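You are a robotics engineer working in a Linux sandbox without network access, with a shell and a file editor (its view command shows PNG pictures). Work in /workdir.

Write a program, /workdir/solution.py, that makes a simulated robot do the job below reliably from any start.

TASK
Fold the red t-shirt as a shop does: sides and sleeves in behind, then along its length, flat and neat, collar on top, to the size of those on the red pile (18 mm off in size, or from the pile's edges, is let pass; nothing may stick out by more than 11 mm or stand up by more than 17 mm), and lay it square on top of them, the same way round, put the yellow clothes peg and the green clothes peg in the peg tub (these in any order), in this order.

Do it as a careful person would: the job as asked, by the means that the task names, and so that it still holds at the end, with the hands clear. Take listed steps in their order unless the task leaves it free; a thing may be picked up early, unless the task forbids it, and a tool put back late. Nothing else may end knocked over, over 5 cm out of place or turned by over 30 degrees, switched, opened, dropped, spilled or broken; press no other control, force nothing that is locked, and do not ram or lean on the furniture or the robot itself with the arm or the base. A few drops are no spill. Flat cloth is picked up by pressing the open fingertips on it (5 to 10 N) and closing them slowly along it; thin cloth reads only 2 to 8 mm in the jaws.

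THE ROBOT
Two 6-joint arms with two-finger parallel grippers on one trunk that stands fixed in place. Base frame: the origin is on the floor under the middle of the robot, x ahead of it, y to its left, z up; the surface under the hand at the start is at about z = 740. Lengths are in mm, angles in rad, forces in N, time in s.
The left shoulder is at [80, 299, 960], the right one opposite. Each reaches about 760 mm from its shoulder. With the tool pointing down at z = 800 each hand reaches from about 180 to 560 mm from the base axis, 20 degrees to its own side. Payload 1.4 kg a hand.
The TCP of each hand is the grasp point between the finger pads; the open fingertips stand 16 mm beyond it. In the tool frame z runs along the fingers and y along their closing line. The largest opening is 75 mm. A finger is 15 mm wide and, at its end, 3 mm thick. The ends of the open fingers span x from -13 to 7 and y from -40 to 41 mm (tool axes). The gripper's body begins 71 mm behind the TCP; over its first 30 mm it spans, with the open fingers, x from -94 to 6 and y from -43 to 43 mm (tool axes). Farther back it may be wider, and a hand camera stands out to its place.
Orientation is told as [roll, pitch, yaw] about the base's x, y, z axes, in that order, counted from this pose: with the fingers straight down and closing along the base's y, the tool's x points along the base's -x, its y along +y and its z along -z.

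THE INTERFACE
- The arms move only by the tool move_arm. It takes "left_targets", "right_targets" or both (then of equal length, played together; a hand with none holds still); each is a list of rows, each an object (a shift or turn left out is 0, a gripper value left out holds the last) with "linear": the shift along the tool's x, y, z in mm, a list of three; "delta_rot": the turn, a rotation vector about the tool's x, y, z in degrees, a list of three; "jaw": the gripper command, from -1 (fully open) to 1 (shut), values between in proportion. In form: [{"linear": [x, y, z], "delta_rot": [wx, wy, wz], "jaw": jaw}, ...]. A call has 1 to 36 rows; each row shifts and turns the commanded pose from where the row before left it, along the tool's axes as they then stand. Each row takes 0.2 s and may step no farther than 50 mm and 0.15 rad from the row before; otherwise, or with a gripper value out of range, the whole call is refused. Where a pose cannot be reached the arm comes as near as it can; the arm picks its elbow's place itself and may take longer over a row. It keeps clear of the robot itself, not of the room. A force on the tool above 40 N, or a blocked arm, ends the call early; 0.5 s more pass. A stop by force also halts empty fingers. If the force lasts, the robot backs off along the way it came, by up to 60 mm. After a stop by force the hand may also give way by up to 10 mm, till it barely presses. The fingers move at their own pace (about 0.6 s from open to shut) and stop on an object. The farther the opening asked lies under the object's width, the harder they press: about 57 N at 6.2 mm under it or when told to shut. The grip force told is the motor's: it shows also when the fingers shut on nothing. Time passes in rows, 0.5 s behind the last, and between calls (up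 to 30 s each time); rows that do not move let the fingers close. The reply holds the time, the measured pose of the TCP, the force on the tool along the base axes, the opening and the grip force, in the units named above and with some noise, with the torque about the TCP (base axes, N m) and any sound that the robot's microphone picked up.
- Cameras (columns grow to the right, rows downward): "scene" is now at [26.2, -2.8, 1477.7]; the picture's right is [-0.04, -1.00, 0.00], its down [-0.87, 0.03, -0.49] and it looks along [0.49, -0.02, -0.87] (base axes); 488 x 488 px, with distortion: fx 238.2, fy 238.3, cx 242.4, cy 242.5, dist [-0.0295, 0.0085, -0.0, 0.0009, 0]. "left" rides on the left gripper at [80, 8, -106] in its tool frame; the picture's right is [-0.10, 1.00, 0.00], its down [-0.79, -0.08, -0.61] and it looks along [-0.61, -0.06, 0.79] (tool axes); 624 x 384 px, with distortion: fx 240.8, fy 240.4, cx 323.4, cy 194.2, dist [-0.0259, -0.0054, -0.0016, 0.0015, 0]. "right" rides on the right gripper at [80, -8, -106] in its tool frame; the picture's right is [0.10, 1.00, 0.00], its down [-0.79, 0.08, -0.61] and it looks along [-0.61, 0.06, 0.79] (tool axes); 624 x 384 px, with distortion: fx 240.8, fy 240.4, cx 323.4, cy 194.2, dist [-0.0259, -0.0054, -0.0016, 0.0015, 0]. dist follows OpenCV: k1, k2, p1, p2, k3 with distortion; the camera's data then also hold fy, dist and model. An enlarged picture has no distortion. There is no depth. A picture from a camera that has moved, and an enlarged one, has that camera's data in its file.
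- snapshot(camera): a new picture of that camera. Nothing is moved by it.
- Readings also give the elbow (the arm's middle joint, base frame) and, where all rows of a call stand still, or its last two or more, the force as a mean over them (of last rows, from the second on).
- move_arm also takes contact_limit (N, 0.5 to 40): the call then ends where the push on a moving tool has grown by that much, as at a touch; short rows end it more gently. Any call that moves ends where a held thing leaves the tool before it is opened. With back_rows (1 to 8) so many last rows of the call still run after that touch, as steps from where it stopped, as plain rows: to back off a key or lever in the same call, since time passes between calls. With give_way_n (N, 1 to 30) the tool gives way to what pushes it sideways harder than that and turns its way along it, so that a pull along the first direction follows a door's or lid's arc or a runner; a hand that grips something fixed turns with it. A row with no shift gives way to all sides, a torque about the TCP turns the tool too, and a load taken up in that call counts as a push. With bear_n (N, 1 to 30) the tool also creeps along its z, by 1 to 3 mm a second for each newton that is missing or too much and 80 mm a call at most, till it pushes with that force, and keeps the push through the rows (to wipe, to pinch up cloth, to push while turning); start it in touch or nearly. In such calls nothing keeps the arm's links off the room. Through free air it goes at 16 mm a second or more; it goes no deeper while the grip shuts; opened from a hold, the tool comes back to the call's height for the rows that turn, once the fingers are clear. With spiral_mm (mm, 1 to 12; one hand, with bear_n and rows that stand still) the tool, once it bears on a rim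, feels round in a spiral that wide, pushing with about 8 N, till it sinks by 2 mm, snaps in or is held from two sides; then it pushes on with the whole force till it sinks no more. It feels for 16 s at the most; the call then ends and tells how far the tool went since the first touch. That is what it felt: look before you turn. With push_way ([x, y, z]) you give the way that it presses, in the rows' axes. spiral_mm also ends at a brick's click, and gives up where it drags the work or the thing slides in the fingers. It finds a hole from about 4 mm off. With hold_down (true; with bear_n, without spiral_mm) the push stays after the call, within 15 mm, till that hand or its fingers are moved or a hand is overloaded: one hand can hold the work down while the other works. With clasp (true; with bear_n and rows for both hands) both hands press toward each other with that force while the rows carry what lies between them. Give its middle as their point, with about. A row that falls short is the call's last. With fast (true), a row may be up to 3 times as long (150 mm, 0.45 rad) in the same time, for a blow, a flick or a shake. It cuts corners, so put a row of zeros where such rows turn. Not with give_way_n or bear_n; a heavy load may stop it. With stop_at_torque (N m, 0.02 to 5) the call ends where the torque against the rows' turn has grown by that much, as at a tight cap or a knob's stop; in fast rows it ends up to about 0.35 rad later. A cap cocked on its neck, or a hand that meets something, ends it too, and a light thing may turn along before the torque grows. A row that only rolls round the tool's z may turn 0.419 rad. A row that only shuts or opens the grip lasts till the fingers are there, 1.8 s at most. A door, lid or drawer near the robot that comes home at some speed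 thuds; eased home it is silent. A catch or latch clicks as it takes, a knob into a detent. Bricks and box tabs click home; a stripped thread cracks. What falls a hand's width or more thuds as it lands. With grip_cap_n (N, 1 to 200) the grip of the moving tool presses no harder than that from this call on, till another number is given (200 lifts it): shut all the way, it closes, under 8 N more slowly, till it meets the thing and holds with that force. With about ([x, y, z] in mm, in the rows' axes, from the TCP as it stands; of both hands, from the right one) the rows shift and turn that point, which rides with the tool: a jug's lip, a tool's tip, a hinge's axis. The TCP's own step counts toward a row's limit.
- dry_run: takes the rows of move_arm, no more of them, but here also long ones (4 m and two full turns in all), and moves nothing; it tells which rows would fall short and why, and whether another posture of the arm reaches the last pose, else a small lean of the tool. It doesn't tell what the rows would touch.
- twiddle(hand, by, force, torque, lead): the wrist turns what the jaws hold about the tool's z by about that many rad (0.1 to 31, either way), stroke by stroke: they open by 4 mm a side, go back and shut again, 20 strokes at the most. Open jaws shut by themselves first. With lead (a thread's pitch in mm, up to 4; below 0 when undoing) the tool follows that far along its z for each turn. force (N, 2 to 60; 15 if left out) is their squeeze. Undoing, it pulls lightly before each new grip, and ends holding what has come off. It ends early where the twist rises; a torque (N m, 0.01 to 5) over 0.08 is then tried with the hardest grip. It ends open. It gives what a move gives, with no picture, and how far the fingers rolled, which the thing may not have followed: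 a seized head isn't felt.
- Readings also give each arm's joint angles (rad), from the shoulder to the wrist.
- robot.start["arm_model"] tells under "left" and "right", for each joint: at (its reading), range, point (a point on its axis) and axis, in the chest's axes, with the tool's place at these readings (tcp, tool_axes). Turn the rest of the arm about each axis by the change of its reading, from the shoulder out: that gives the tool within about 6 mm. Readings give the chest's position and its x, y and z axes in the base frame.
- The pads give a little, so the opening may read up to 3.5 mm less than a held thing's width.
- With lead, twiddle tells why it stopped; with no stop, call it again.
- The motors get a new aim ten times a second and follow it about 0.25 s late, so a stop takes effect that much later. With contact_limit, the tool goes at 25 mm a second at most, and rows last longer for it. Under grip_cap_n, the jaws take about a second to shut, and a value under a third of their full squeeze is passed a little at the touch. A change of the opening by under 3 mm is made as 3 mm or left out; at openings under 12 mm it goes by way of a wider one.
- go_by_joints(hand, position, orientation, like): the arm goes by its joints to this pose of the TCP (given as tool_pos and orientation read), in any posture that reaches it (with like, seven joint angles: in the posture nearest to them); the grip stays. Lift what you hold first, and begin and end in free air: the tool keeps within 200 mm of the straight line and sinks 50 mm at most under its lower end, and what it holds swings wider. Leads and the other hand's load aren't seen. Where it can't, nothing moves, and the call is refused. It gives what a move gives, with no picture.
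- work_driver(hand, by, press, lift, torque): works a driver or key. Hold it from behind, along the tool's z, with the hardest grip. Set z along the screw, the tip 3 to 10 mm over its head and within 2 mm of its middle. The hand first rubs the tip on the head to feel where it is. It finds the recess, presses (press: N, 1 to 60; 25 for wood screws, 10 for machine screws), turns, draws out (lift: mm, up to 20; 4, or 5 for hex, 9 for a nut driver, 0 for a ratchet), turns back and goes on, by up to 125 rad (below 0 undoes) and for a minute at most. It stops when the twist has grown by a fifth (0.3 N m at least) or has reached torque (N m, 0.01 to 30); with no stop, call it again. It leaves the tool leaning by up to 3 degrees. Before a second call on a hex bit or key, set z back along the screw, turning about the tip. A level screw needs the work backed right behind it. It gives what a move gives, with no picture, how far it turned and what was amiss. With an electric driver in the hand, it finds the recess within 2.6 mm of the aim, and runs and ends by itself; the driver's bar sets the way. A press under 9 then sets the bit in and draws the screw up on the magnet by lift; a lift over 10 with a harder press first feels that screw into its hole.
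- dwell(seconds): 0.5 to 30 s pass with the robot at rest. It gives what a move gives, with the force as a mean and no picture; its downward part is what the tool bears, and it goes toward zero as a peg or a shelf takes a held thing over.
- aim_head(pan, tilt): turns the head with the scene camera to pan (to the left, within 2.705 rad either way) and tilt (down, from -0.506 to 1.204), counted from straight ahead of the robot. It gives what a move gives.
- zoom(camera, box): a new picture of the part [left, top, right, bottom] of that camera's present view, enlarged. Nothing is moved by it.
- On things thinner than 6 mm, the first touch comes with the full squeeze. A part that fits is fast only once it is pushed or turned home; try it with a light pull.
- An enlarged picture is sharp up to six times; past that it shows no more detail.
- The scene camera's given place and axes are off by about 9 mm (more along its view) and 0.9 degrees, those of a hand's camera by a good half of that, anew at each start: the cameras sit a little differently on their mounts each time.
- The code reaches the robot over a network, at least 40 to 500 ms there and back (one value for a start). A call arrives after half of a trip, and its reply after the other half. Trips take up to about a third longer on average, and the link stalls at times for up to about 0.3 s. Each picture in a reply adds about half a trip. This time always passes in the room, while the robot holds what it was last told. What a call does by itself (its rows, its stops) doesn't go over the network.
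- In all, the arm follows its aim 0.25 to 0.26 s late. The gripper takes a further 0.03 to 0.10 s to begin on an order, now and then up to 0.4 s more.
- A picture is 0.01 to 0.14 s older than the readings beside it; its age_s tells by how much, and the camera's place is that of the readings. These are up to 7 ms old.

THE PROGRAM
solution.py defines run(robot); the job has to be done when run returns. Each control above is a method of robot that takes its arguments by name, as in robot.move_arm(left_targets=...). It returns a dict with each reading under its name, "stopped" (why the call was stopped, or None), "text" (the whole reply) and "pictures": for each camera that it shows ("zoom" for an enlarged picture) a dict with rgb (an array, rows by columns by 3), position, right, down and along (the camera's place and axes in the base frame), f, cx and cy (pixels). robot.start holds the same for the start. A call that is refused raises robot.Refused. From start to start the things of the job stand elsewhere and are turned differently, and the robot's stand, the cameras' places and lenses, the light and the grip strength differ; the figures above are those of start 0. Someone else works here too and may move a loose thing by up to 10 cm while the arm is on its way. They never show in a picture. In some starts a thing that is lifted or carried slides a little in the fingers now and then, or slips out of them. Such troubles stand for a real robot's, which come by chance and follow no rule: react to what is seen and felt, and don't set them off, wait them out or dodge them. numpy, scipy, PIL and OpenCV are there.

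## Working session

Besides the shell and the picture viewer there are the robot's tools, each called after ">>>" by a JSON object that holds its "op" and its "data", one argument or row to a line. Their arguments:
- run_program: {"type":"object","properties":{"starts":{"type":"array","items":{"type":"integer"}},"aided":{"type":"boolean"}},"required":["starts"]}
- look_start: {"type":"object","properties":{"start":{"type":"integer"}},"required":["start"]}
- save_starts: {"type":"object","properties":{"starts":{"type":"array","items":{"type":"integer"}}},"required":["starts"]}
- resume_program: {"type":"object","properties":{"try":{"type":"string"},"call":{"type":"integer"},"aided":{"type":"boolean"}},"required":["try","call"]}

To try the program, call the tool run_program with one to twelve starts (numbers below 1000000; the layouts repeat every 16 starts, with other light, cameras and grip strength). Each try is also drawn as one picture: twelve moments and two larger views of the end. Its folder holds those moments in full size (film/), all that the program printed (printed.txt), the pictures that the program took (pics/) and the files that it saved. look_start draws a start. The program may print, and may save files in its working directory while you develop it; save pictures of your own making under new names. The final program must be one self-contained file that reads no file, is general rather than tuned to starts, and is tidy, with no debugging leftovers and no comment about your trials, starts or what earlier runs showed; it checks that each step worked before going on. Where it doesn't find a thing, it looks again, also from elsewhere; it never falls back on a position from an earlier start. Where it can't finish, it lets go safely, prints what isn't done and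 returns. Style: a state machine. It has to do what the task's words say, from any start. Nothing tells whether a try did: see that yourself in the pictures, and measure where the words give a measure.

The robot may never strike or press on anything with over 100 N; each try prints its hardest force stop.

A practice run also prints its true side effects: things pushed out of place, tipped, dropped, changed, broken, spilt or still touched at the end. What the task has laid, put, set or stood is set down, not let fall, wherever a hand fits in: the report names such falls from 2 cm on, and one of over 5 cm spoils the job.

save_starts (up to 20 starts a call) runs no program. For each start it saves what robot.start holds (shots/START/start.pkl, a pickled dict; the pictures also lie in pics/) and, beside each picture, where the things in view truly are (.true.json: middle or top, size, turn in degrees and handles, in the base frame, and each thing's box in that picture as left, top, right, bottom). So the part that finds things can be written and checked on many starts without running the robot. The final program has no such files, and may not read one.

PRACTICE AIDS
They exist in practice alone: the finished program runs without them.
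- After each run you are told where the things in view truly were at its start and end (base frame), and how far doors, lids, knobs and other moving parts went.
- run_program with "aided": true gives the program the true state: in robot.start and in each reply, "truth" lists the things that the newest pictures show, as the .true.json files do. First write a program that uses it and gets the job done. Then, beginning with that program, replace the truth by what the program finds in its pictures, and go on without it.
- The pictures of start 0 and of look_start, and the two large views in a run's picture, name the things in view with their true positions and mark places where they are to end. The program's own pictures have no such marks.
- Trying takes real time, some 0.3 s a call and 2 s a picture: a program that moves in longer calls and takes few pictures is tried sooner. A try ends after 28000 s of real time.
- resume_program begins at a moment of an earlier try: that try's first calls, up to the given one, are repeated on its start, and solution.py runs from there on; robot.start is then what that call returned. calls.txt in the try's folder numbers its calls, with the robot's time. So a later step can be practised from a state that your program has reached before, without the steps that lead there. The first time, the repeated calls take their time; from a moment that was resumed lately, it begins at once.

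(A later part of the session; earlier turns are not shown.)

```bash
cd /workdir/dev; cat f3_hands.py
```

```text
# ---------------------------------------------------------------- pinching, holding and sliding

PINCH_FORCE = 7.0
RIDGE_THICKNESS = 2.55   # a ridge of the shirt's front and back reads more than this in the jaws, one of the front less

STRIP_WIDTH = 208.0      # between the two side folds
TAUT = 14.0              # the hands are told to stand this much farther apart than their grips
HANG_SLOPE = 0.07        # the hand at the shoulder is held higher, for the sleeve
SIDE_WAY = np.array([[240, 416], [236, 392], [130, 345], [0, 213.0]])
FRONT_WAY = 214.0
TURN_AT = STRIP_WIDTH / 2 - 7 - FRONT_WAY
DIPS = (28, 14)
SPREAD = 3.0             # at the cross fold each hand pulls outward by this much

PUSH_FORCE, PUSH_LEVEL = 2.0, TABLE + 14
PUSHERS = attitude(np.pi, -0.4), attitude(0, 0.68)   # for a push along x, with the fingers' flat or sloping edge
PILE_TAPER = 0.075       # the pile's sides draw together toward its fold by this angle
PILE_GYRATION, TURNING_RADIUS = 115.0, 500.0


def pinch_poses(arm, spots, yaw, pitch=0.0, z=CLOTH, skew=0.6):
    """Poses for a pinch that the arm's reach and the base plate allow, those nearest to a wanted one first.

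    spots holds places on the table, the better ones first; each pose comes with the index of its place.
    """
    choices = np.array(list(product(range(len(spots)), np.arange(-skew, skew + 0.01, 0.1), np.arange(-0.5, 0.88, 0.05))))
    for index, turned, tip in choices[np.argsort(np.sum(((choices - [0, 0, pitch]) / [3, 0.3, 0.35]) ** 2, axis=1))]:
        point, tool = at(spots[int(index)], z + 7 * abs(np.sin(tip))), attitude(yaw + turned, tip)
        q = arm.solve((point + 35 * UP, tool))
        q = q if q is None else arm.solve((point + at(6 * heading(arm.outward(point)), 0), tool))
        if q is not None:
            push = arm.give(q, -1.15 * PINCH_FORCE * UP)
            if arm.clears_plate(q + push + arm.friction(q) * np.clip(push / 0.003, -1, 1)):
                yield int(index), (point, tool)


def pinch(body, poses, opening, force):
    """Presses the open fingertips on the cloth, closes them along it and lifts a little."""
    body.travel({s: (point + 35 * UP, tool) for s, (point, tool) in poses.items()}, dict.fromkeys(poses, opening))
    for s, (p, t) in poses.items(): log('pinch', s, p, np.degrees(facing(t)))  # DEV
    heights = [24, 14, 7, 2] + [0] * 11
    forces = force * np.r_[0, 0, 0, 0, 0.3, 0.6, np.linspace(0.85, 1.15, 9)]
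    widths = np.r_[[opening] * 6, np.linspace(opening, 0, 7), 0, 0]
    tracks = {}
    for side, (point, tool) in poses.items():
        arm = body.arms[side]
        angles = [arm.reach((point + height * UP, tool), 0.3) for height in heights]
        tracks[side] = [q + arm.give(q, -push * UP) for q, push in zip(angles, forces)]
    body.run(tracks, dict.fromkeys(poses, widths), settle=False)
    for s in poses: log('closed', s, body.arms[s].pose()[0] - poses[s][0], body.arms[s].width, body.arms[s].force)  # DEV
    body.follow({s: [(point + height * UP, tool) for height in (0, 8, 16)] for s, (point, tool) in poses.items()})


def pinch_up(body, side, spots, yaw, skew=0.6):
    """Pinches up flat cloth at the first of some spots that the hand can get at, and returns that spot's index."""
    arm, misses = body.arms[side], 0
    for index, pose in islice(pinch_poses(arm, spots, yaw, skew=skew), 14):
        try:
            pinch(body, {side: pose}, 38 + 8 * misses, PINCH_FORCE + misses)
        except Barred:
            continue
        if arm.holds(RIDGE_THICKNESS if misses < 2 else 1):
            return index
        body.grip([side], 38)
        misses += 1
        if misses == 3:
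            raise Trouble(f"the {side} hand's pinch takes no cloth")
    raise Barred(f"the {side} hand cannot get at the shirt")


def withdraw(body, sides, opening=22.0):
    """Opens the fingers and draws them back along themselves."""
    body.grip(sides, opening)
    paths = {}
    for side in sides:
        point, tool = body.arms[side].goal()
        paths[side] = [(point - tool[:, 2] * back + rise * UP, tool)
                       for back, rise in ((10, 0), (22, 2), (30, 15), (30, 45), (30, 75))]
    body.follow(paths)


def carry(body, paths):
    """Takes the cloth along paths with both hands, and checks that they still have it."""
    body.follow(paths)
    err(body, *SIDES)  # DEV
    if not all(arm.holds() for arm in body.arms.values()):
        raise Trouble("the shirt slipped out of a hand")


class SideFold:
    """Both hands' grips on the line of the left fold, and the ways that they take it.

    grips holds the u of the two grips; ridge is the line's direction in the left hand's axes.
    A way gives, for a fraction of it, the line's middle, its direction and its length.
    """

    def __init__(self, body, lane, grips, ridge):
        self.body, self.lane, self.ridge = body, lane, ridge
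        self.middle, self.span, self.along = np.mean(grips), np.ptp(grips), at(heading(lane.angle), 0)
        self.ends = [body.arms[side].goal()[0] for side in SIDES]
        self.tools = {side: arm.goal()[1] for side, arm in body.arms.items()}

    def over(self, out, height):
        """A place over the lane, so far to the left of where the hands turn back."""
        return at(self.lane.world([self.middle, TURN_AT + out]), TABLE + height)

    def hang(self, t):
        """Up, till the shirt hangs free."""
        line, centre, early = self.ends[1] - self.ends[0], np.mean(self.ends, axis=0), min(1, 2 * t)
        direction = at(heading(bearing(line) + t * wrap(self.lane.angle - bearing(line))),
                       (1 - early) * line[2] / self.span + early * HANG_SLOPE)
        return (centre + (self.over(*SIDE_WAY[0]) - centre) * [t, t, min(1, 1.3 * t)], direction,
                np.interp(t, [0, 1], [np.linalg.norm(line), self.span + TAUT]))

    def lay_side(self, t):
        """Down to the right, so that the right sleeve and side come to lie face down."""
        marks = np.r_[0, np.cumsum(np.linalg.norm(np.diff(SIDE_WAY, axis=0), axis=1))]
        out, height = (np.interp(t * marks[-1], marks, column) for column in SIDE_WAY.T)
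        return self.over(out, height), self.along + np.interp(height, [290, 395], [0, HANG_SLOPE]) * UP, self.span + TAUT

    def lay_front(self, t):
        """Back to the left, which lays the front over them. The way dips, so that the left side trails in under it."""
        height = np.interp(t, [0, 1], [SIDE_WAY[-1, 1], 13]) + 10 * np.sin(np.pi * t)
        left, right = np.multiply(DIPS, np.interp(t, [0.3, 0.68, 1], [0, 1, 0]))
        return (self.over(t * FRONT_WAY, height - (left + right) / 2), self.along + (left - right) / self.span * UP,
                self.span + np.interp(t, [0.8, 1], [TAUT, 5]))

    def sweep(self, way, count, left, right, straight=1.0):
        """Goes along a way while the hands turn to two attitudes (yaw from the lane's, pitch and lean).

        The left hand is turned from its attitude so that the ridge in it stays straight, less so if that is barred.
        """
        tools = {side: attitude(self.lane.angle + yaw, *tips) for side, (yaw, *tips) in zip(SIDES, (left, right))}
        bend = straight * cross(tools["left"] @ self.ridge, self.along)
        for change in (bend, bend / 2, 0 * bend, -0.2 * self.along):
            ends = dict(tools, left=turn(change) @ tools["left"])
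            paths = {side: [] for side in SIDES}
            for t in fractions(count):
                centre, direction, length = way(t)
                for side, sign in zip(SIDES, SIGNS):
                    paths[side].append((centre - sign * length / 2 * unit(direction), swing(self.tools[side], ends[side], t)))
            try:
                carry(self.body, paths)
            except Barred:
                log('barred', change * 100)  # DEV
                continue
            self.tools = ends
            return
        raise Barred("the hands cannot take the shirt along the lane")


class Hold:
    """Both hands' grips on a line across the shirt; the frame lies in the middle of that line.

    A knot is the frame's x, y, z and angle, and how far the fingers tip toward the collar and toward each other.
    """

    def __init__(self, body, frame):
        goals = {side: arm.goal() for side, arm in body.arms.items()}
        self.body = body
        self.grips = {s: frame.local(goals[s][0]) + [0, sign * SPREAD] for s, sign in zip(SIDES, SIGNS)}
        self.tools = {s: spun(goals[s][1], -frame.angle) for s in SIDES}
        self.knot = [*frame.origin, np.mean([goals[s][0][2] for s in SIDES]), frame.angle, 0, 0]

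    def move(self, knots, step):
        """Goes through knots; where an arm is barred, the fingers trail less."""
        for ease in (0, 0.15, 0.3):
            paths = {s: [] for s in SIDES}
            for x, y, z, angle, trail, inward in resample([self.knot, *knots], step):
                for s, sign in zip(SIDES, SIGNS):
                    tool = spun(tipped(self.tools[s], [trail - ease, -sign * inward]), angle)
                    paths[s].append((at(Frame((x, y), angle).world(self.grips[s]), z), tool))
            try:
                carry(self.body, paths)
            except Barred:
                log('barred', ease)  # DEV
                continue
            self.knot = knots[-1]
            return
        raise Barred("the hands cannot carry the shirt there")

    def release(self):
        """Opens the fingers and takes them off the fold sideways."""
        self.body.grip(SIDES, 30)
        across, paths = Frame((0, 0), self.knot[3]).axes[1], {}
        for side, sign in zip(SIDES, SIGNS):
            point, tool = self.body.arms[side].goal()
            paths[side] = [(point + at(sign * out * across, rise), tool)
                           for out, rise in ((10, 3), (22, 8), (34, 18), (42, 45), (42, 80))]
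        self.body.follow(paths)


def slide(body, start, end, z, force):
    """Presses the right hand's open fingertips on a stack and slides it from one frame to another.

    The soft arm is commanded ahead by the pull that this takes; where it still falls short, it pulls harder.
    """
    arm = body.arms["right"]
    farthest = max(start, end, key=lambda frame: arm.range_to(frame.origin))
    short = max(0, arm.range_to(farthest.origin) - 560)
    grip = farthest.local(farthest.origin - short * heading(arm.outward(farthest.origin)))
    knots = np.array([[*frame.world(grip), z, frame.angle] for frame in (start, end)])
    yaw = np.average([arm.outward(knot) - knot[3] for knot in knots],
                     weights=[max(arm.range_to(knot) - 450, 20) for knot in knots])
    way, pull = unit(knots[1, :2] - knots[0, :2]), 0.3 * (force + 3.5)
    knots[1, :2] += 4 * way

    def pose(knot):
        return knot[:3], attitude(yaw + knot[3], np.clip((arm.range_to(knot) - 470) / 230, 0, 0.6))

    def pressed(pose, pull=0.0):
        q = arm.reach(pose, 0.5)
        return q + arm.give(q, at(pull * way, -force))

    def above(pose, heights):
        return [arm.reach((pose[0] + height * UP, pose[1]), 0.5) for height in heights]

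    first = pose(knots[0])
    body.travel({"right": (first[0] + 70 * UP, first[1])}, {"right": 70})
    body.run({"right": above(first, (40, 20, 8)) + [pressed(first)] * 2}, settle=False)
    astray = (arm.pose()[0] - first[0])[:2]
    goal = knots[1, :2] + astray
    log('pressed', arm.pose()[0] - first[0], arm.force)  # DEV
    knots[1, :2] += astray / 2
    path = [pressed(pose(knot), pull) for knot in resample(knots, 16)]
    body.run({"right": [pressed(first, share * pull) for share in (0.4, 0.8)] + path}, settle=False)
    for _ in range(3):
        miss = (goal - arm.pose()[0][:2]) @ way
        log('drag miss', goal - arm.pose()[0][:2], round(pull, 1), arm.force)  # DEV
        if miss < 5:
            break
        pull += min(miss, 12) / 9
        body.run({"right": [pressed(pose(knots[1]), pull)] * 2}, settle=False)
    log('drag end', goal - arm.pose()[0][:2], arm.force)  # DEV
    body.run({"right": [pressed(arm.pose())] + above(arm.pose(), (0, 10, 30, 70))})


class Push:
    """The pile's way to a frame when one of its sides is pushed; quarter counts the push's direction from its u.

    The pile goes straight ahead of the fingers, so it is steered there in a gentle curve.
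    """

    def __init__(self, start, end, quarter):
        self.turned = quarter * np.pi / 2 - PILE_TAPER * np.sin(quarter * np.pi / 2)
        self.depth, first = PILE[quarter % 2], Frame(start.origin, start.angle + self.turned)
        wanted, off = wrap(end.angle - start.angle), bearing(first.local(end.origin))
        self.length = max(Frame(first.origin, first.angle + wanted / 2).local(end.origin)[0], 1)
        most, t = self.length / TURNING_RADIUS, np.linspace(0, 1, int(self.length / 15) + 2)
        spins = np.clip(wanted + np.linspace(-0.2, 0.2, 11), -most, most)
        swerves = np.clip((off - spins / 2) * np.pi ** 2 / 2, np.abs(spins) - most, most - np.abs(spins))
        best = np.argmin(np.hypot(self.length * (off - spins / 2 - swerves * 2 / np.pi ** 2), 120 * (spins - wanted)))
        spin, swerve = spins[best], swerves[best]
        angles = first.angle + spin * t + swerve * np.sin(np.pi * t) / np.pi
        steps = heading((angles[1:] + angles[:-1]) / 2).T * self.length * t[1]
        self.frames = [Frame(*place) for place in zip(np.cumsum([first.origin, *steps], axis=0), angles)]
        self.offsets = -(spin + swerve * np.cos(np.pi * t)) / self.length * PILE_GYRATION ** 2

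    def pose(self, hand, index, gap=0.0, height=0.0):
        """The hand's pose at a step of the way, or one drawn back and up from that."""
        frame = self.frames[index]
        point = frame.world([-self.depth / 2 - 6 - gap, self.offsets[index]])
        return at(point, PUSH_LEVEL + height), spun(hand, frame.angle)

    def angles(self, arm, hand):
        """The arm's joint angles along the way, for as far as it can follow."""
        solved = (arm.solve(self.pose(hand, index), 0.05) for index in range(len(self.frames)))
        return list(takewhile(lambda q: q is not None, solved))

    def pile(self, index):
        return Frame(self.frames[index].origin, self.frames[index].angle - self.turned)


def shove(body, start, end):
    """Pushes the pile toward a frame with the right hand's open fingertips, set low against one of its sides.

    Returns where the pile should then be.
    """
    arm, pushes = body.arms["right"], [Push(start, end, quarter) for quarter in range(4)]
    options = [(push, hand, push.angles(arm, hand)) for push in pushes if push.length > 15 for hand in PUSHERS]
    for push, hand, angles in sorted(options, key=lambda option: -len(option[2])):
        if len(angles) < 3:
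            break
        last = len(angles) - 1
        pressed = [q + arm.give(q, at(PUSH_FORCE * frame.axes[0], 0)) for q, frame in zip(angles, push.frames)]
        try:
            body.travel({"right": push.pose(hand, 0, 24, 120)}, {"right": OPEN})
            body.follow({"right": [push.pose(hand, 0, 24, height) for height in (85, 56, 34, 18, 8, 2)]}, yield_by=0.3)
            log('shove', hand[2, 0].round(1), start.origin, 'turned', round(np.degrees(push.turned)), 'ahead', round(push.length), last, len(push.frames) - 1, 'to', push.pile(last).origin, round(np.degrees(push.pile(last).angle), 1)); err(body, "right")  # DEV
            body.run({"right": [arm.reach(push.pose(hand, 0, gap), 0.3) for gap in (16, 7)] + pressed})
        except Barred:
            log('barred')  # DEV
            body.travel({"right": (at(arm.goal()[0], PUSH_LEVEL + 120), arm.goal()[1])})
            continue
        log('shoved', arm.pose()[0] - push.pose(hand, last)[0], arm.force, np.degrees(turn_vector(arm.pose()[1] @ push.pose(hand, last)[1].T)))  # DEV
        body.follow({"right": [push.pose(hand, last, *back) for back in ((8, 1), (20, 5), (26, 25), (26, 70), (26, 120))]})
        return push.pile(last)
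    raise Barred("the hand cannot get at the pile's side")


def peg_pose(arm, frame, z, grip):
    """How awkward it is to hold a peg that lies at a frame on the level z, and the pose for it or None.

    grip is the hand's attitude on a peg that lies along x.
    """
    options = []
    for yaw in (frame.angle, frame.angle + np.pi):
        twist = abs(wrap(yaw - arm.outward(frame.origin)))
        point, tool = at(frame.origin, z + 6 * abs(grip[2, 0])), spun(grip, yaw)
        q = arm.solve((point - [8, 0, 2], tool), 0.55) if twist < 2.0 else None
        if q is not None and arm.solve((point + 70 * UP, arm.pose(q)[1]), 0.3) is not None:
            pose = point, arm.pose(q)[1]
            options.append((stride((point, tool), pose)[1] + 0.05 * twist + 0.03 * stride(arm.goal(), pose)[1], pose))
    return min(options, key=lambda option: option[0], default=(np.inf, None))


def unspun(tool):
    return spun(tool, -facing(tool)[0])


def peg_grip(arm, peg, z, goal, level):
    """The pose in which to take a peg on the level z so that it can be set down flat at a goal, or None."""
    options = []
    for pitch in np.arange(-0.5, 0.51, 0.1):
        cost, pose = peg_pose(arm, peg, z, attitude(0, pitch))
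        if pose is not None:
            options.append((0.3 * abs(pitch) + 2 * cost + min(peg_pose(arm, goal, level, unspun(pose[1]))[0], 9), pose))
    return min(options, key=lambda option: option[0], default=(np.inf, None))[1]
```

```bash
cd /workdir/dev; cat f4_job.py
```

```text
# ---------------------------------------------------------------- the job

PARK = {"left": (np.array([290.0, 230, 930]), attitude(-0.2)), "right": (np.array([230.0, -540, 930]), attitude(-0.9))}
COLLAR_PART = 242.0     # from the collar to the cross fold
RIDGE = 44.0            # of the cloth on each side of the cross fold, this much stands between the fingers
INSIDE = 48.0           # the cross fold is pinched this far from the edges
INWARD = 0.3            # fingers tipped toward each other by this much keep the hanging sides folded
CREEP = 0.018           # on a pile that is pushed, a shirt creeps ahead by this share of the way
FETCH_FORCE = 13.0
PEG_GRIP, PEG_LIFT = 28.0, 76.0


class Job:
    """The steps of the job. Each raises Trouble if it finds that it has not worked."""

    def __init__(self, robot):
        self.body = Body(robot)
        self.eyes = Eyes(self.body)
        self.left, self.right = self.body.arms["left"], self.body.arms["right"]
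        self.shirt = self.home = self.pile = self.tub = self.lane = self.strip = self.load = None
        self.fold = self.hold = None
        self.pegs = {}
        self.undone = {"shirt": "the shirt is not folded and laid on the pile"}
        self.undone.update({colour: f"the {colour} peg is not in the tub" for colour in PEGS})

    # ------------------------------------------------------------ looking

    def park(self, sides=SIDES):
        self.body.travel({side: PARK[side] for side in sides})

    def gather(self):
        """Draws in a hand that stands far out to its side, so that it does not sweep the room on its way to the table."""
        for (side, arm), sign in zip(self.body.arms.items(), SIGNS):
            (point, tool), parked = arm.goal(), arm.outward(PARK[side][0])
            if sign * (arm.outward(point) - parked) > 0.6:
                for angle in (arm.outward(point), parked):
                    self.body.travel({side: (at(arm.base + 180 * heading(angle), TABLE + 220), tool)})

    def views(self, side, spots, depth, margin):
        """The scene camera's view of some spots, then a hand camera's from over each, with the scene's between."""
        for spot in spots:
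            yield self.eyes.close_up(spots, margin)
            try:
                yield self.eyes.look_at(side, at(spot, TABLE + 20), depth)
            except Barred:
                continue

    def seek(self, name, find, views):
        for view in views:
            found = find(view)
            seen(name, view, found)  # DEV
            if found is not None:
                return found
        raise Trouble(f"the {name} is not to be seen")

    def left_views(self):
        side = 240 if self.tub is None else max(240, self.tub.origin[1] + 40)
        return self.views("left", [(300, 200), (480, 190), (260, 90), (330, side), (560, 80)], 380, 190)

    def see_tub(self):
        self.tub = self.seek("tub", find_tub, self.left_views())

    def see_peg(self, colour):
        self.pegs[colour] = self.seek(colour + " peg", lambda view: find_peg(view, colour), self.left_views())

    def pile_views(self, middle):
        return self.views("right", middle + np.array([[0, 0], [-70, 0], [70, 40]]), 400, 150)

    def see_pile(self, middle):
        """Finds the pile near a point: by its own top shirt, or by the print of the shirt laid on it."""
        def find(view):
            if self.load:
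                return find_loaded_pile(view, self.load, Frame(middle, self.pile.angle))
            return find_pile(view, self.strip.frame if self.strip else self.shirt)

        self.park()
        self.pile = self.seek("pile", find, self.pile_views(middle))

    # ------------------------------------------------------------ getting ready

    def calibrate(self):
        """Finds the spread shirt, and on it how the arms and the cameras truly stand."""
        body, eyes = self.body, self.eyes
        self.gather()
        self.park()
        aims = ((-0.3, 1.0), (-0.1, 1.1), (-0.5, 0.9))
        shirt = self.seek("spread shirt", find_flat_shirt, (eyes.aim(*aim) for aim in aims))
        overview, middle, shots = eyes.close_up(shirt.world(SHIRT)), shirt.origin[1], []
        for side, corners in (("right", ((320, max(middle - 250, -480)), (600, 0))),
                              ("left", ((310, -190), (540, min(middle + 330, 170))))):
            arm = body.arms[side]
            for pose in survey_poses(arm, shirt, *corners, 12):
                try:
                    body.travel({side: pose}, {side: OPEN})
                except Barred:
                    continue
                shots.append((side, arm.joints, eyes.hand_picture(side)))
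            self.park([side])
            eyes.fit_mount(side, [picture for hand, _, picture in shots if hand == side])
        self.shirt, misfits = eyes.fit_arms(shots, shirt)
        log('misfit', misfits, 'shirt', self.shirt.origin, np.degrees(self.shirt.angle))  # DEV
        if np.median(misfits) > 9:
            raise Trouble("the hands' pictures of the shirt do not agree")
        eyes.fit_scene(overview, self.shirt)
        eyes.scene()

    def survey(self):
        """Finds the pile and the tub, and picks a lane for the folding that both hands reach."""
        self.see_pile(self.shirt.world([170, -400]))
        self.home = self.pile
        self.see_tub()
        left_edge = min(17, rim(self.tub, TUB)[:, 1].min() - 30)
        hem = max(205, self.shirt.origin[0] - 45)
        slant = (hem - 205) / 500
        self.lane = Frame((hem, left_edge - STRIP_WIDTH / 2 + 200 * slant), -slant)

    def clear_lane(self):
        """Sets aside any peg that lies in the lane."""
        def gap(peg):
            return room(self.lane.place(Frame((245, 0), 0)), (510, STRIP_WIDTH), rim(peg, PEG))

        for colour in PEGS:
            self.see_peg(colour)
        for colour in PEGS:
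            if gap(self.pegs[colour]) > 16:
                continue
            others = np.vstack([rim(self.tub, TUB)] + [rim(self.pegs[c], PEG) for c in PEGS if c != colour])
            nearest = np.clip(self.shirt.origin[0], 235, 268) + 45
            spots = [Frame(xy, 0) for xy in product(np.arange(nearest, 420, 10),
                                                    self.tub.origin[1] + np.arange(-100, 135, 10))]
            spot = max(spots, key=lambda s: min(gap(s) - 10, room(s, (90, 50), others), 25)
                       - 0.02 * distance(s, self.pegs[colour]))
            self.move_peg(colour, lambda _: spot, TABLE)
            if gap(self.pegs[colour]) < 10:
                raise Trouble(f"the {colour} peg still lies in the way")

    # ------------------------------------------------------------ the shirt

    def take_shirt(self):
        """Pinches the line of the left fold: the left hand at the hem, the right hand at the shoulder."""
        body, left, right = self.body, self.left, self.right
        self.park()
        shirt, share = fit_pattern(self.eyes.close_up(self.shirt.world(SHIRT), 110), Outline([SHIRT]), self.shirt, 120)
        log('shirt again', self.shirt.local(shirt.origin), np.degrees(shirt.angle - self.shirt.angle), share)  # DEV
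        if share > 0.5 and distance(shirt, self.shirt) > 8:
            self.shirt = shirt
        shirt, top, us = self.shirt, np.array([450, STRIP_WIDTH / 2]), np.arange(13, 46, 4.0)
        hem = us[pinch_up(body, "left", [shirt.world([u, top[1]]) for u in us], shirt.angle, 0.9)]
        ridge = left.goal()[1].T @ at(heading(shirt.angle), 0)
        point = at(np.maximum(left.goal()[0][:2] + [3, 0], [215, -np.inf]), CLOTH + 30)
        body.glide({"left": (point, attitude(self.shirt.angle, -0.3, -0.7))})
        for _ in range(4):
            pull = next(d for d in range(400) if right.range_to(shirt.world(top - [d, 0])) < 632)
            if not pull:
                break
            point, shirt = self.draw_nearer(point, shirt, top, pull + 12)
        shoulder = shirt.world(top)
        for lean in (-0.9, -1.05, None):
            try:
                pinch_up(body, "right", [shoulder], 0.7 * right.outward(shoulder) + 0.3 * shirt.angle)
                break
            except Barred:
                if lean is None:
                    raise
                body.glide({"left": (left.goal()[0] + [0, 12, 0], attitude(self.shirt.angle, -0.3, lean))})
        self.fold = SideFold(body, self.lane, (hem, top[0]), ridge)

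    def draw_nearer(self, point, shirt, top, pull):
        """Draws the shirt by its hem, back and then up, and looks where its shoulder has come to."""
        heights = np.arange(330.0)
        hanging = np.sqrt(heights ** 2 + 340 * heights)
        gains = hanging - 170 * np.arcsinh(hanging / 170)
        back = min(pull, point[0] - 215)
        height = np.interp(np.interp(point[2] - CLOTH, heights, gains) + pull - back, gains, heights)
        point = at(point[:2] - [back, 0], CLOTH + height)
        self.body.glide({"left": (point, attitude(self.shirt.angle, -0.3, -0.7))})
        guess = shirt.place(Frame((-pull, 0), 0))
        outward = self.right.outward(guess.world(top))
        self.body.travel({"right": (at(guess.world(top) - 100 * heading(outward - 0.1), CLOTH + 130),
                                    attitude(outward - 0.2, 0.2))})
        corner = Outline([SHIRT], lambda u, v: (u > 300) & (v > 50))
        shirt, share = fit_pattern(self.eyes.hand_view("right"), corner, guess, 70, 0.4)
        log('upper', point, guess.world(top), shirt.world(top), np.degrees(shirt.angle), share)  # DEV
        return point, shirt if share > 0.3 else guess

    def fold_sides(self):
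        """Hangs the shirt from the left fold and lays it down to and fro, so that both sides come to lie behind."""
        fold = self.fold
        fold.sweep(fold.hang, 15, (0, 0, -0.7), (0.3, 0.5, 0))
        fold.sweep(fold.lay_side, 10, (0, -0.1, -0.95), (0.15, 0.5, 0))
        fold.sweep(fold.lay_front, 13, (0, -0.4, -0.3), (0.3, 0.55, -0.2), straight=0)
        withdraw(self.body, SIDES)
        self.see_strip()

    def see_strip(self):
        self.park()
        view = self.eyes.close_up(self.lane.world(rectangle(500, 260) + [250, 0]))
        self.strip = strip = Strip(view, self.lane, self.pile)
        seen('strip', view, strip.frame); log('strip widths', strip.widths, 'length', strip.length, strip.collar, 'edges', strip.edges(245))  # DEV
        if strip.length < 440 or strip.widths.min() < 160 or strip.widths.max() > 250:
            raise Trouble("the sides of the shirt did not fold in")

    def fetch_pile(self):
        """Slides the pile up beside the shirt, where both hands reach over it."""
        outline = self.strip.frame.world(self.strip.outline)
        goal = Frame((max(335, self.shirt.origin[0] + 55), 0), max(self.strip.frame.angle, 0) + 0.05)
        beside = goal.local(outline)
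        goal = goal.place(Frame((0, beside[np.abs(beside[:, 0]) < 140, 1].min() - PILE[1] / 2 - 14), 0))
        if "pile" not in self.undone:
            self.see_pile(self.pile.origin)
            self.home, self.undone["pile"] = self.pile, "the pile is not back in its place"
        for attempt in range(5):
            off = goal.relate(self.pile)
            log('pile off', off.origin, np.degrees(off.angle))  # DEV
            if attempt and abs(off.origin[0]) < 10 and -12 < off.origin[1] < 10 and abs(off.angle) < 0.07:
                return
            aim = goal.place(Frame((0, -min(4, distance(goal, self.pile) / 40)), 0))
            slide(self.body, self.pile, aim, PILE_TOP, FETCH_FORCE)
            self.see_pile(aim.origin)
        if distance(goal, self.pile) > 30:
            raise Trouble("the pile does not come beside the shirt")

    def take_middle(self):
        """Pinches up all layers across the middle of the strip; the first pinch only raises the ridge."""
        body, frame, u = self.body, self.strip.frame, self.strip.collar - COLLAR_PART
        edges = self.strip.edges(u)
        half = max(np.ptp(edges) / 2 - INSIDE, 48)
        line = frame.place(Frame((u, edges.mean()), 0))
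        poses = {side: (at(line.world([0, sign * half]), CLOTH + 5), attitude(line.angle - sign * np.pi / 2, 0.5))
                 for side, sign in zip(SIDES, SIGNS)}
        body.travel({s: (poses[s][0] + at(25 * sign * line.axes[1], 90), poses[s][1]) for s, sign in zip(SIDES, SIGNS)})
        for attempt, force in enumerate((8, 10, 10)):
            pinch(body, poses, 66, force)
            log('grip widths', [arm.width for arm in body.arms.values()])  # DEV
            if attempt and all(arm.holds(5.7 if attempt == 1 else 4.5) for arm in body.arms.values()):
                self.hold = Hold(body, line)
                return
            body.grip(SIDES, 66)
        raise Trouble("the pinch does not take all layers of the shirt")

    def lay_on_pile(self):
        """Lifts the strip by its middle, so that it doubles, and lays it on the pile from the collar end on."""
        creep = CREEP * self.pile.local(self.home.origin)
        hold, pile, hang = self.hold, self.pile.place(Frame([0, 4] - creep, 0.03)), COLLAR_PART - RIDGE
        line, collar = Frame(hold.knot[:2], hold.knot[3]), PILE[0] / 2 + 6

        def over_lane(u, height, trail, inward):
            return [*line.world([u, 0]), TABLE + height, line.angle, trail, inward * INWARD]

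        def over_pile(back, height, trail, inward):
            return [*pile.world([collar - back * hang, 0]), PILE_TOP + height * hang, pile.angle, trail, inward * INWARD]

        back = max(-200, 245 - line.origin[0])
        hold.move([over_lane(-40, 90, 0.1, 0.3), over_lane(back + 60, 130, 0.2, 0.5), over_lane(back, 130, 0.3, 0.5),
                   over_lane(back + 90, 235, 0.2, 1), over_lane(back + 110, 275, 0.2, 1)], 24)
        shot(self, 'c2')  # DEV
        hold.move([over_pile(0.08, 1.17, 0.3, 1), over_pile(-0.07, 1.15, 0.3, 1)], 22)
        shot(self, 'c3')  # DEV
        hold.move([over_pile(*knot) for knot in ((-0.04, 1.0, 0.3, 1), (0.26, 0.885, 0.3, 1), (0.61, 0.6, 0.35, 0.8),
                                                 (0.91, 0.25, 0.35, 0.3), (1.02, 0.06, 0.35, 0))], 16)
        hold.release()

    def check_shirt(self):
        """Measures the folded shirt against the pile."""
        self.park()
        pile = self.pile
        self.load = self.seek("shirt's print", lambda view: find_load(view, pile), self.pile_views(pile.origin))
        view = self.eyes.close_up(pile.world(rectangle(*PILE)), 50)
        seen('load', view, pile)  # DEV
        outline = pile.local(cloth_outline(view, PILE_TOP + 8))
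        log('packet', outline.min(axis=0), outline.max(axis=0), np.ptp(outline, axis=0), 'print', self.load.points.mean(axis=0))  # DEV
        if ((np.abs(outline).max(axis=0) > np.divide(PILE, 2) + 22).any()
                or np.abs(self.load.points.mean(axis=0) - PILE_PRINT).max() > 28):
            raise Trouble("the shirt does not lie square on the pile")
        del self.undone["shirt"]

    def return_pile(self):
        """Pushes the pile, with the shirt on it, back to where it stood."""
        self.see_pile(self.pile.origin)
        for attempt in range(5):
            log('home off', self.home.relate(self.pile).origin, np.degrees(self.home.relate(self.pile).angle))  # DEV
            if distance(self.home, self.pile) < 24:
                break
            try:
                self.pile = shove(self.body, self.pile, self.home)
            except Barred:
                log('shove barred')  # DEV
                break
            self.see_pile(self.pile.origin)
        if distance(self.home, self.pile) > 38 or abs(self.home.relate(self.pile).angle) > 0.4:
            raise Trouble("the pile is not back in its place")
        self.undone.pop("pile", None)

    # ------------------------------------------------------------ the pegs

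    def take_peg(self, colour, goal, level):
        """Grips a peg, after a last look from just above it, and lifts it. Returns the hand's attitude on it."""
        body, arm = self.body, self.left
        for _ in range(5):
            peg = self.pegs[colour]
            z = TUB_FLOOR if room(self.tub, TUB, peg.origin) < 0 else TABLE
            pose = peg_grip(arm, peg, z, goal, level)
            if pose is None:
                raise Trouble(f"the {colour} peg is out of reach")
            body.travel({"left": (pose[0] + 75 * UP, pose[1])}, {"left": 48})
            view = self.eyes.hand_view("left")
            found = find_peg(view, colour)
            seen(colour + ' peg', view, found)  # DEV
            if found is None:
                self.see_peg(colour)
                continue
            self.pegs[colour] = found
            if distance(found, peg) < 12 and abs(np.sin(found.angle - peg.angle)) < 0.2:
                break
        else:
            raise Trouble(f"the {colour} peg does not stay in view")
        point = at(found.origin, pose[0][2])
        tool = spun(pose[1], wrap(2 * (found.angle - peg.angle)) / 2)
        log('peg pose', point, np.degrees(facing(tool)), tool[:, 2] * 100)  # DEV
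        body.follow({"left": [(point + height * UP, tool) for height in (60, 45, 30, 18, 8, 0)]})
        body.grip(["left"], 0, grip_cap_n=PEG_GRIP)
        body.follow({"left": [(point + share * PEG_LIFT * UP, tool) for share in fractions(4)]})
        if not arm.holds(10):
            raise Trouble(f"the {colour} peg is not in the fingers")
        return unspun(tool)

    def move_peg(self, colour, find_goal, level):
        """Carries a peg low to a goal and sets it down there. find_goal is given the hand's view, if there is one."""
        body, arm, goal = self.body, self.left, find_goal(None)
        grip = self.take_peg(colour, goal, level)
        for _ in range(4):
            pose = peg_pose(arm, goal, level + 2, grip)[1]
            if pose is None:
                raise Trouble(f"the place for the {colour} peg is out of reach")
            point, tool = pose
            body.travel({"left": (at(point, TABLE + 2 + PEG_LIFT), tool)})
            err(body, "left")  # DEV
            before, goal = goal, find_goal(self.eyes.hand_view("left"))
            if not arm.holds(10):
                raise Trouble(f"the {colour} peg slipped out of the fingers")
            if distance(before, goal) < 12 and abs(np.sin(goal.angle - before.angle)) < 0.15:
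                break
        point = at(goal.origin, point[2] + PEG[0] / 2 * abs((tool @ grip.T)[2, 0]))
        tool = spun(tool, wrap(2 * (goal.angle - before.angle)) / 2)
        body.follow({"left": [(point + height * UP, tool) for height in (62, 48, 34, 22, 10, 0)]})
        err(body, "left")  # DEV
        body.grip(["left"], arm.width + 13, grip_cap_n=200)
        body.follow({"left": [(point + height * UP, tool) for height in (12, 30, 55, 85)]})
        self.pegs[colour] = goal
        self.see_near(colour)

    def see_near(self, colour):
        """Looks for a peg with the left hand as it stands, and failing that from elsewhere."""
        views = chain([self.eyes.hand_view("left")], self.left_views())
        self.pegs[colour] = self.seek(colour + " peg", lambda view: find_peg(view, colour), views)

    def in_tub(self, colour):
        return bool((np.abs(self.tub.local(rim(self.pegs[colour], PEG))) < np.divide(TUB, 2) + 4).all())

    def berth(self, colour, view):
        """The place for a peg along one side of the tub: the side that the other peg leaves free."""
        if view is not None:
            tub = find_tub(view)
            seen('tub', view, tub)  # DEV
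            self.tub = tub or self.seek("tub", find_tub, self.left_views())
        other = next(self.pegs[c] for c in PEGS if c != colour)
        away = other.origin if room(self.tub, TUB, other.origin) < 0 else self.left.base
        return self.tub.place(Frame((0, -np.copysign(17, self.tub.local(away)[1])), 0))

    def put_pegs(self):
        """Puts each peg in the tub, unless it is seen to lie there."""
        self.park()
        self.see_tub()
        for colour in PEGS:
            self.see_peg(colour)
        for colour in PEGS:
            if not self.in_tub(colour):
                self.move_peg(colour, lambda view: self.berth(colour, view), TUB_FLOOR)
            if not self.in_tub(colour):
                raise Trouble(f"the {colour} peg does not lie in the tub")
            self.undone.pop(colour, None)

    # ------------------------------------------------------------ ending

    def let_go(self):
        """Sets down what the hands hold, opens them and takes them clear."""
        def ground(point, tool):
            lowest = min(0, ((HAND_PARTS[:, :3] - TIP) @ tool[2] - HAND_PARTS[:, 3] - 15).min())
            for frame, size, level in ((self.pile, np.add(PILE, 40), PILE_TOP + 12), (self.tub, np.add(TUB, 20), TUB_RIM)):
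                if frame is not None and room(frame, size, point) < 0:
                    return level - lowest
            return TABLE + 6 - lowest

        def shift(sides, height):
            goals = {side: self.body.arms[side].goal() for side in sides}
            if goals:
                self.body.glide({s: (at(point, height(point, tool)), tool) for s, (point, tool) in goals.items()})

        self.body.wait(0.6)
        holding = [side for side, arm in self.body.arms.items() if arm.holds()]
        for step in (lambda: shift(holding, ground), lambda: self.body.grip(SIDES, 45, grip_cap_n=200),
                     lambda: shift(SIDES, lambda point, _: max(point[2], TABLE + 150)),
                     lambda: self.park(["left"]), lambda: self.park(["right"])):
            try:
                step()
            except (Trouble, self.body.robot.Refused):
                continue


# state: (tries, the state that follows, the state to go on with when all tries have failed)
STATES = {
    "calibrate": (2, "survey", None),
    "survey": (2, "clear_lane", None),
    "clear_lane": (3, "take_shirt", "take_shirt"),
    "take_shirt": (2, "fold_sides", "put_pegs"),
    "fold_sides": (1, "fetch_pile", "put_pegs"),
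    "fetch_pile": (2, "take_middle", "return_pile"),
    "take_middle": (2, "lay_on_pile", "return_pile"),
    "lay_on_pile": (1, "check_shirt", "check_shirt"),
    "check_shirt": (1, "return_pile", "return_pile"),
    "return_pile": (2, "put_pegs", "put_pegs"),
    "put_pegs": (5, None, None),
}


def run(robot):
    job, state, failures = Job(robot), "calibrate", 0
    while state:
        tries, following, fallback = STATES[state]
        try:
            getattr(job, state)()
            state, failures = following, 0
        except (Trouble, robot.Refused) as trouble:
            print(f"{state}: {str(trouble)[:200]}")
            job.let_go()
            state, failures = (state, failures + 1) if failures + 1 < tries else (fallback, 0)
    job.let_go()
    print("Not done: " + "; ".join(job.undone.values()) + "." if job.undone else "Done.")
```

```bash
cd /workdir/dev; cat o_base.py o_dry2.py o_var.py o_plain.py mk.py
```

```text
# ================================================================ DEV
import pickle, time, base64, zlib, traceback
np.set_printoptions(precision=1, suppress=True, linewidth=200)
LOGF = open('log.txt', 'a'); JOB = []; COUNT = [0]
def log(*a):
    print(*a, file=LOGF, flush=True)
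class Spy:
    def __init__(self, robot):
        self._r = robot; self.start = robot.start; self.Refused = robot.Refused; self.n = 0; self.t = robot.start.get('time_s', 0); self.seen = {}; self.piles = {}; self.note(robot.start.get('truth'))
    def note(self, truth):
        for t in truth or []:
            old = self.seen.get(t['name'])
            if old and 'peg' in t['name'] and 'centre' in t and np.linalg.norm(np.subtract(old['centre'], t['centre'])) > 4: log('      moved', t['name'], old['centre'], t['centre'], t.get('yaw'), t.get('tilt'))
            self.seen[t['name']] = t
            if 'folded' in t['name']: self.piles[t['centre'][2] > 760] = t
    def __getattr__(self, name):
        f = getattr(self._r, name)
        def g(**k):
            r = f(**k); self.n += 1
            if name == 'dry_run' and 'every row' in r['text']: return r
            rows = max([len(v) for kk, v in k.items() if kk.endswith('targets')] + [0])
            opts = {kk: v for kk, v in k.items() if not kk.endswith('targets')}
            t = r.get('time_s', self.t); self.t = t
            extra = [l for l in r['text'].split('\n') if not l.startswith(('left_', 'right_', 'left joints', 'right joints', 'chest', 'head', 'time_s', 'truth'))]
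            st = ''
            if 'left_width' in r and name in ('move_arm', 'dwell', 'go_by_joints'):
                st = ' '.join(f"{s[0]}:w{r[s+'_width']} F{r[s+'_wrist_force']}" for s in SIDES if s + '_targets' in k or name != 'move_arm')
            log(f"  #{self.n} t={t} {name} {rows or ''} {opts or ''} {st} {r['stopped'] or ''} {' | '.join(extra)[:300] if name not in ('snapshot','zoom') else ''}")
            self.note(r.get('truth'))
            return r
        return g
def save_view(name, v):
    cv2.imwrite(name + '.jpg', v.rgb[:, :, ::-1], [cv2.IMWRITE_JPEG_QUALITY, 93]); pickle.dump(vars(v), open(name + '.pkl', 'wb'))
def err(body, *sides):
    for side in sides:
        a = body.arms[side]; p, R = a.pose(); g, G = a.goal()
        log(f"{side} at {p} err {p-g} w {a.width} tool z {R[:,2]*100}")
def true_frame(job, t, turn=0):
    T0 = job.true0; S = getattr(job, 'shirt0', None) or job.shirt or T0
    return S.place(T0.relate(Frame(t['centre'], np.radians(t['yaw'] + turn))))
def seen(name, view, found):
    job = JOB[0]; R = job.body.robot; COUNT[0] += 1; tag = f"v{COUNT[0]:02d}_{name.replace(' ', '_').replace(chr(39), '')}"; save_view(tag, view); s = ''
    t = R.piles.get(True) if name == 'pile' else R.seen.get({'tub': 'peg tub'}.get(name, name.replace(' peg', ' clothes peg')))
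    if t and found is not None and 'yaw' in t and job.true0:
        e = true_frame(job, t, 90 * (name == 'pile')).relate(found); s = f"ERR {e.origin} {np.degrees(wrap(2 * e.angle) / 2):.1f}"
    if name in ('strip', 'load') and 'red t-shirt' in R.seen and job.true0:
        t = R.seen['red t-shirt']; F = found if name == 'strip' else job.pile; f = lambda p: np.r_[F.local(job.shirt0.world(job.true0.local(np.array(p)))), p[2]].round().astype(int).tolist()
        s = f"top_z {t['top_z']} neck {f(t['neck']) if t.get('neck') else None} own {[f(p) for p in t.get('own_corners', [])]}"
    if name == 'pile': s += ' ' + str([(p['centre'][:2], p['yaw']) for k, p in sorted(R.piles.items(), reverse=True)])
    log('seen', tag, 'scene' if view.place[2] > 1400 else 'hand', found if not isinstance(found, Frame) else f"{found.origin} {np.degrees(found.angle):.1f}", s)
def shot(job, name, hands=(), box=((190, 90), (700, 90), (190, -400), (700, -400))):
    save_view(name, job.eyes.close_up(np.array(box), 20))
    for s in hands: save_view(name + s, job.eyes.hand_view(s))
    t = job.body.robot.seen.get('red t-shirt')
    if t: log(name, 'truth', 'top', t['top_z'], 'neck', t.get('neck'), 'own', np.array(t.get('own_corners', 0)).astype(int).tolist())
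def pack(v):
    if isinstance(v, Outline): return None
    if isinstance(v, (Frame, Strip, Hold, SideFold)): return ('@' + type(v).__name__, {k: pack(x) for k, x in vars(v).items() if k != 'body'})
    return {k: pack(x) for k, x in v.items()} if isinstance(v, dict) else v
def unpack(v, body):
    if isinstance(v, tuple) and len(v) == 2 and isinstance(v[0], str) and v[0][0] == '@':
        o = object.__new__(globals()[v[0][1:]]); vars(o).update(unpack(v[1], body))
        if v[0] in ('@Hold', '@SideFold'): o.body = body
        return o
    return {k: unpack(x, body) for k, x in v.items()} if isinstance(v, dict) else v
def mark(job, name):
    state = dict(arms={s: dict(vars(a)) for s, a in job.body.arms.items()}, eyes=(job.eyes.shift, job.eyes.spin), n=job.body.robot.n,
                 job=pack({k: v for k, v in vars(job).items() if k not in ('body', 'eyes', 'left', 'right')}))
    pickle.dump(state, open('state_' + name + '.pkl', 'wb')); log('=====', name, job.body.robot.n, job.body.robot.t, 'wall', int(time.time()) % 100000)
HEMS = [(197,-104),(188,-188),(248,-257),(234,-245),(234,-295),(264,-282),(184,-245),(200,-200),(234,-95),(194,-100),(184,-245),(234,-245),(284,-195),(234,-245),(192,-98),(256,-90)]
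def layout_of(robot):
    T = {t['name']: t for t in robot.start.get('truth') or []}
    if not T: return -1
    C = np.array(T['red t-shirt']['own_corners'])[:2, :2].mean(0)
    c = [i for i, h in enumerate(HEMS) if np.linalg.norm(C - h) < 3]
    if set(c) == {9, 14}: return min(c, key=lambda i: np.linalg.norm(C - HEMS[i]))
    if len(c) > 1:
        g = T['green clothes peg']['centre'][0] if 'green clothes peg' in T else 0
        c = [{342: 3, 269: 11, 379: 13, 281: 6, 301: 10}[min((342, 269, 379, 281, 301), key=lambda v: abs(v - g))]]
    return c[0] if c else -1
def run(robot):
    robot = Spy(robot); job = Job(robot); JOB[:] = [job]; state, failures = 'calibrate', 0; job.true0 = None; job.lay = -1
    if robot.start['time_s'] < 1:
        t = robot.seen.get('red t-shirt'); job.lay = layout_of(robot)
        if t: hem = np.array(t['own_corners'])[:2, :2].mean(0); job.true0 = Frame(hem, bearing(np.array(t['neck'][:2]) - hem))
    else:
        saved = min(SAVED, key=lambda s: sum(np.abs(s['arms'][h]['joints'] - np.array(robot.start[h + '_joint angles'])[JOINTS]).sum() for h in SIDES))
        for h in SIDES: vars(job.body.arms[h]).update(saved['arms'][h])
        job.eyes.shift, job.eyes.spin = saved['eyes']; robot.n = saved['n']; vars(job).update(unpack(saved['job'], job.body)); state = saved['step']; job.eyes.scene()
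    setup(job)
    while state:
        tries, following, fallback = STATES[state]
        try:
            mark(job, state); getattr(job, state)()
            if state == 'calibrate': job.shirt0 = job.shirt
            after(job, state)
            state, failures = following, 0
        except (Trouble, robot.Refused) as trouble:
            print(f"{state}: {str(trouble)[:150]}"); log('TROUBLE', state, trouble); log(traceback.format_exc()[-600:]); save_view('trouble_' + state, job.eyes.scene())
            job.let_go()
            state, failures = (state, failures + 1) if failures + 1 < tries else (fallback, 0)
    mark(job, 'end'); job.let_go()
    print('t', robot.t, 'undone', list(job.undone))
def after(job, state): pass
def hook(*a): pass

def probe(job, name, spot, tool):
    body, arm = job.body, job.right
    low = max(7 * -tool[2, 0], 13 * tool[2, 0])
    try:
        body.travel({'right': (at(spot, TABLE + 135), tool)}, {'right': OPEN})
        body.follow({'right': [(at(spot, TABLE + h), tool) for h in (95, 65, 45, 32, 24)]}, yield_by=0.05)
        out = []
        for h, f in ((14, 0), (10, 0), (4, 2), (0, 5)):
            q = arm.reach((at(spot, TABLE + h), tool), 0.05)
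            body.run({'right': [q + arm.give(q, -f * UP)] * 2}); out.append((round(arm.pose()[0][2] - TABLE, 1), arm.force[2]))
        log('PROBE', name, np.round(spot), 'nominal', round(low, 1), [tuple(map(float, o)) for o in out])
        body.follow({'right': [(at(spot, TABLE + h), tool) for h in (15, 35, 70, 135)]}, yield_by=0.3)
    except Barred as e:
        log('PROBE', name, 'barred')
        body.travel({'right': (at(arm.goal()[0], TABLE + 135), arm.goal()[1])})
def test_drags(job):
    home = job.home; edge = job.shirt.origin[0] - 5
    spot = home.world([-122 - 45, -10])
    if spot[0] > max(edge, 225):
        for name, hand in zip(('flat x', 'sloped x'), PUSHERS): probe(job, name, spot, spun(hand, home.angle))
    spot = home.world([0, 107 + 45])
    if job.shirt.local(spot)[1] < -205:
        for name, hand in zip(('flat y', 'sloped y'), PUSHERS): probe(job, name, spot, spun(hand, home.angle - np.pi / 2))
    if home.origin[0] > 385:
        goal = Frame((350, home.origin[1]), home.angle + 0.1)
    else:
        outline = Outline([job.shirt.world(SHIRT)]).points
        d = max([d for d in range(0, 200, 5) if room(Frame(home.origin + [0, d], home.angle), PILE, outline) > 12] + [0])
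        goal = Frame(home.origin + [0, d], home.angle)
    slide(job.body, job.pile, goal, PILE_TOP, 13); job.pile = goal
def survey(job):
    job.see_pile(job.shirt.world([170, -400])); job.home = job.pile; log('VARIANT', job.lay)
def setup(job):
    Job.test_drags = test_drags; Job.survey = survey
    STATES.update(survey=(2, 'test_drags', None), test_drags=(1, 'return_pile', 'return_pile'), return_pile=(2, None, None))

ORDER = [4, 5, 9, 8, 12, 2, 0, 1, 3, 6, 13, 15, 7, 10, 11, 14]
def setup(job):
    k = ORDER.index(job.lay) if job.lay in ORDER else 0
    v = dict(DIPS=[(28, 28), (28, 0)][k % 2], RETURN_FORCE=13.0, FETCH_FORCE=13.0)
    globals().update(v)
    log('VARIANT', job.lay, *v.values())
def top(job, name):
    t = job.body.robot.seen.get('red t-shirt'); log('TOP', name, t and t['top_z'])
    P = job.body.robot.piles.get(True)
    if t and P:
        F = Frame(P['centre'], np.radians(P['yaw'] + 90)); f = lambda p: np.r_[F.local(np.array(p)), p[2]].round().astype(int).tolist()
        log('REL', name, 'centre', f(t['centre']), 'corners', [f(p) for p in t['corners']], 'own', [f(p) for p in t['own_corners']])
def side(job, name):
    try:
        yaw = job.pile.angle - np.pi / 2
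        job.body.travel({'left': (at(job.pile.world([0, 190]), 850), attitude(yaw + 0.15, 1.15))})
        save_view(name, job.eyes.hand_view('left'))
    except Barred as e: log('side barred', e)
_check = Job.check_shirt
def check_shirt(job):
    try: _check(job)
    finally:
        top(job, 'laid'); side(job, 'side1'); job.park(['left'])
Job.check_shirt = check_shirt
def after(job, state):
    if state == 'return_pile':
        v = job.eyes.look_at('right', at(job.pile.origin, 790), 260); save_view('close', v); top(job, 'end')
def setup(job): pass
"""mk.py [OVERLAY [RUN STEP]...] : solution.py from the parts; without an overlay the final form"""
import sys,glob,pickle,base64,zlib,os,re
D='/workdir/dev/'
text=''.join(open(D+p+'.py').read() for p in ('f1_core','f2_see','f3_hands','f4_job'))
if len(sys.argv)<2:
    text=''.join(l for l in text.splitlines(True) if not l.rstrip().endswith('# DEV'))
else:
    S=[]
    for run,step in zip(sys.argv[2::2],sys.argv[3::2]):
        out=[]
        for d in sorted(glob.glob(f'/workdir/runs/{run}*'),key=lambda d:int(re.findall(r'\d+',d)[-1])):
            f=f'{d}/state_{step}.pkl'
            if not os.path.exists(f): continue
            s=pickle.load(open(f,'rb')); s['step']=step
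            moves=[int(l.split()[0]) for l in open(d+'/calls.txt') if l.split()[-1] in('move_arm','dwell','aim_head') and int(l.split()[0])<=s['n']]
            s['n']=moves[-1]; S.append(s); out.append(f"{os.path.basename(d)}:{s['n']}")
        print(step,*out)
    text+=open(D+'o_base.py').read()+f"\nSAVED = pickle.loads(zlib.decompress(base64.b64decode({base64.b64encode(zlib.compress(pickle.dumps(S)))!r})))\n"+open(D+sys.argv[1]+'.py').read()
open('/workdir/solution.py','w').write(text)
```

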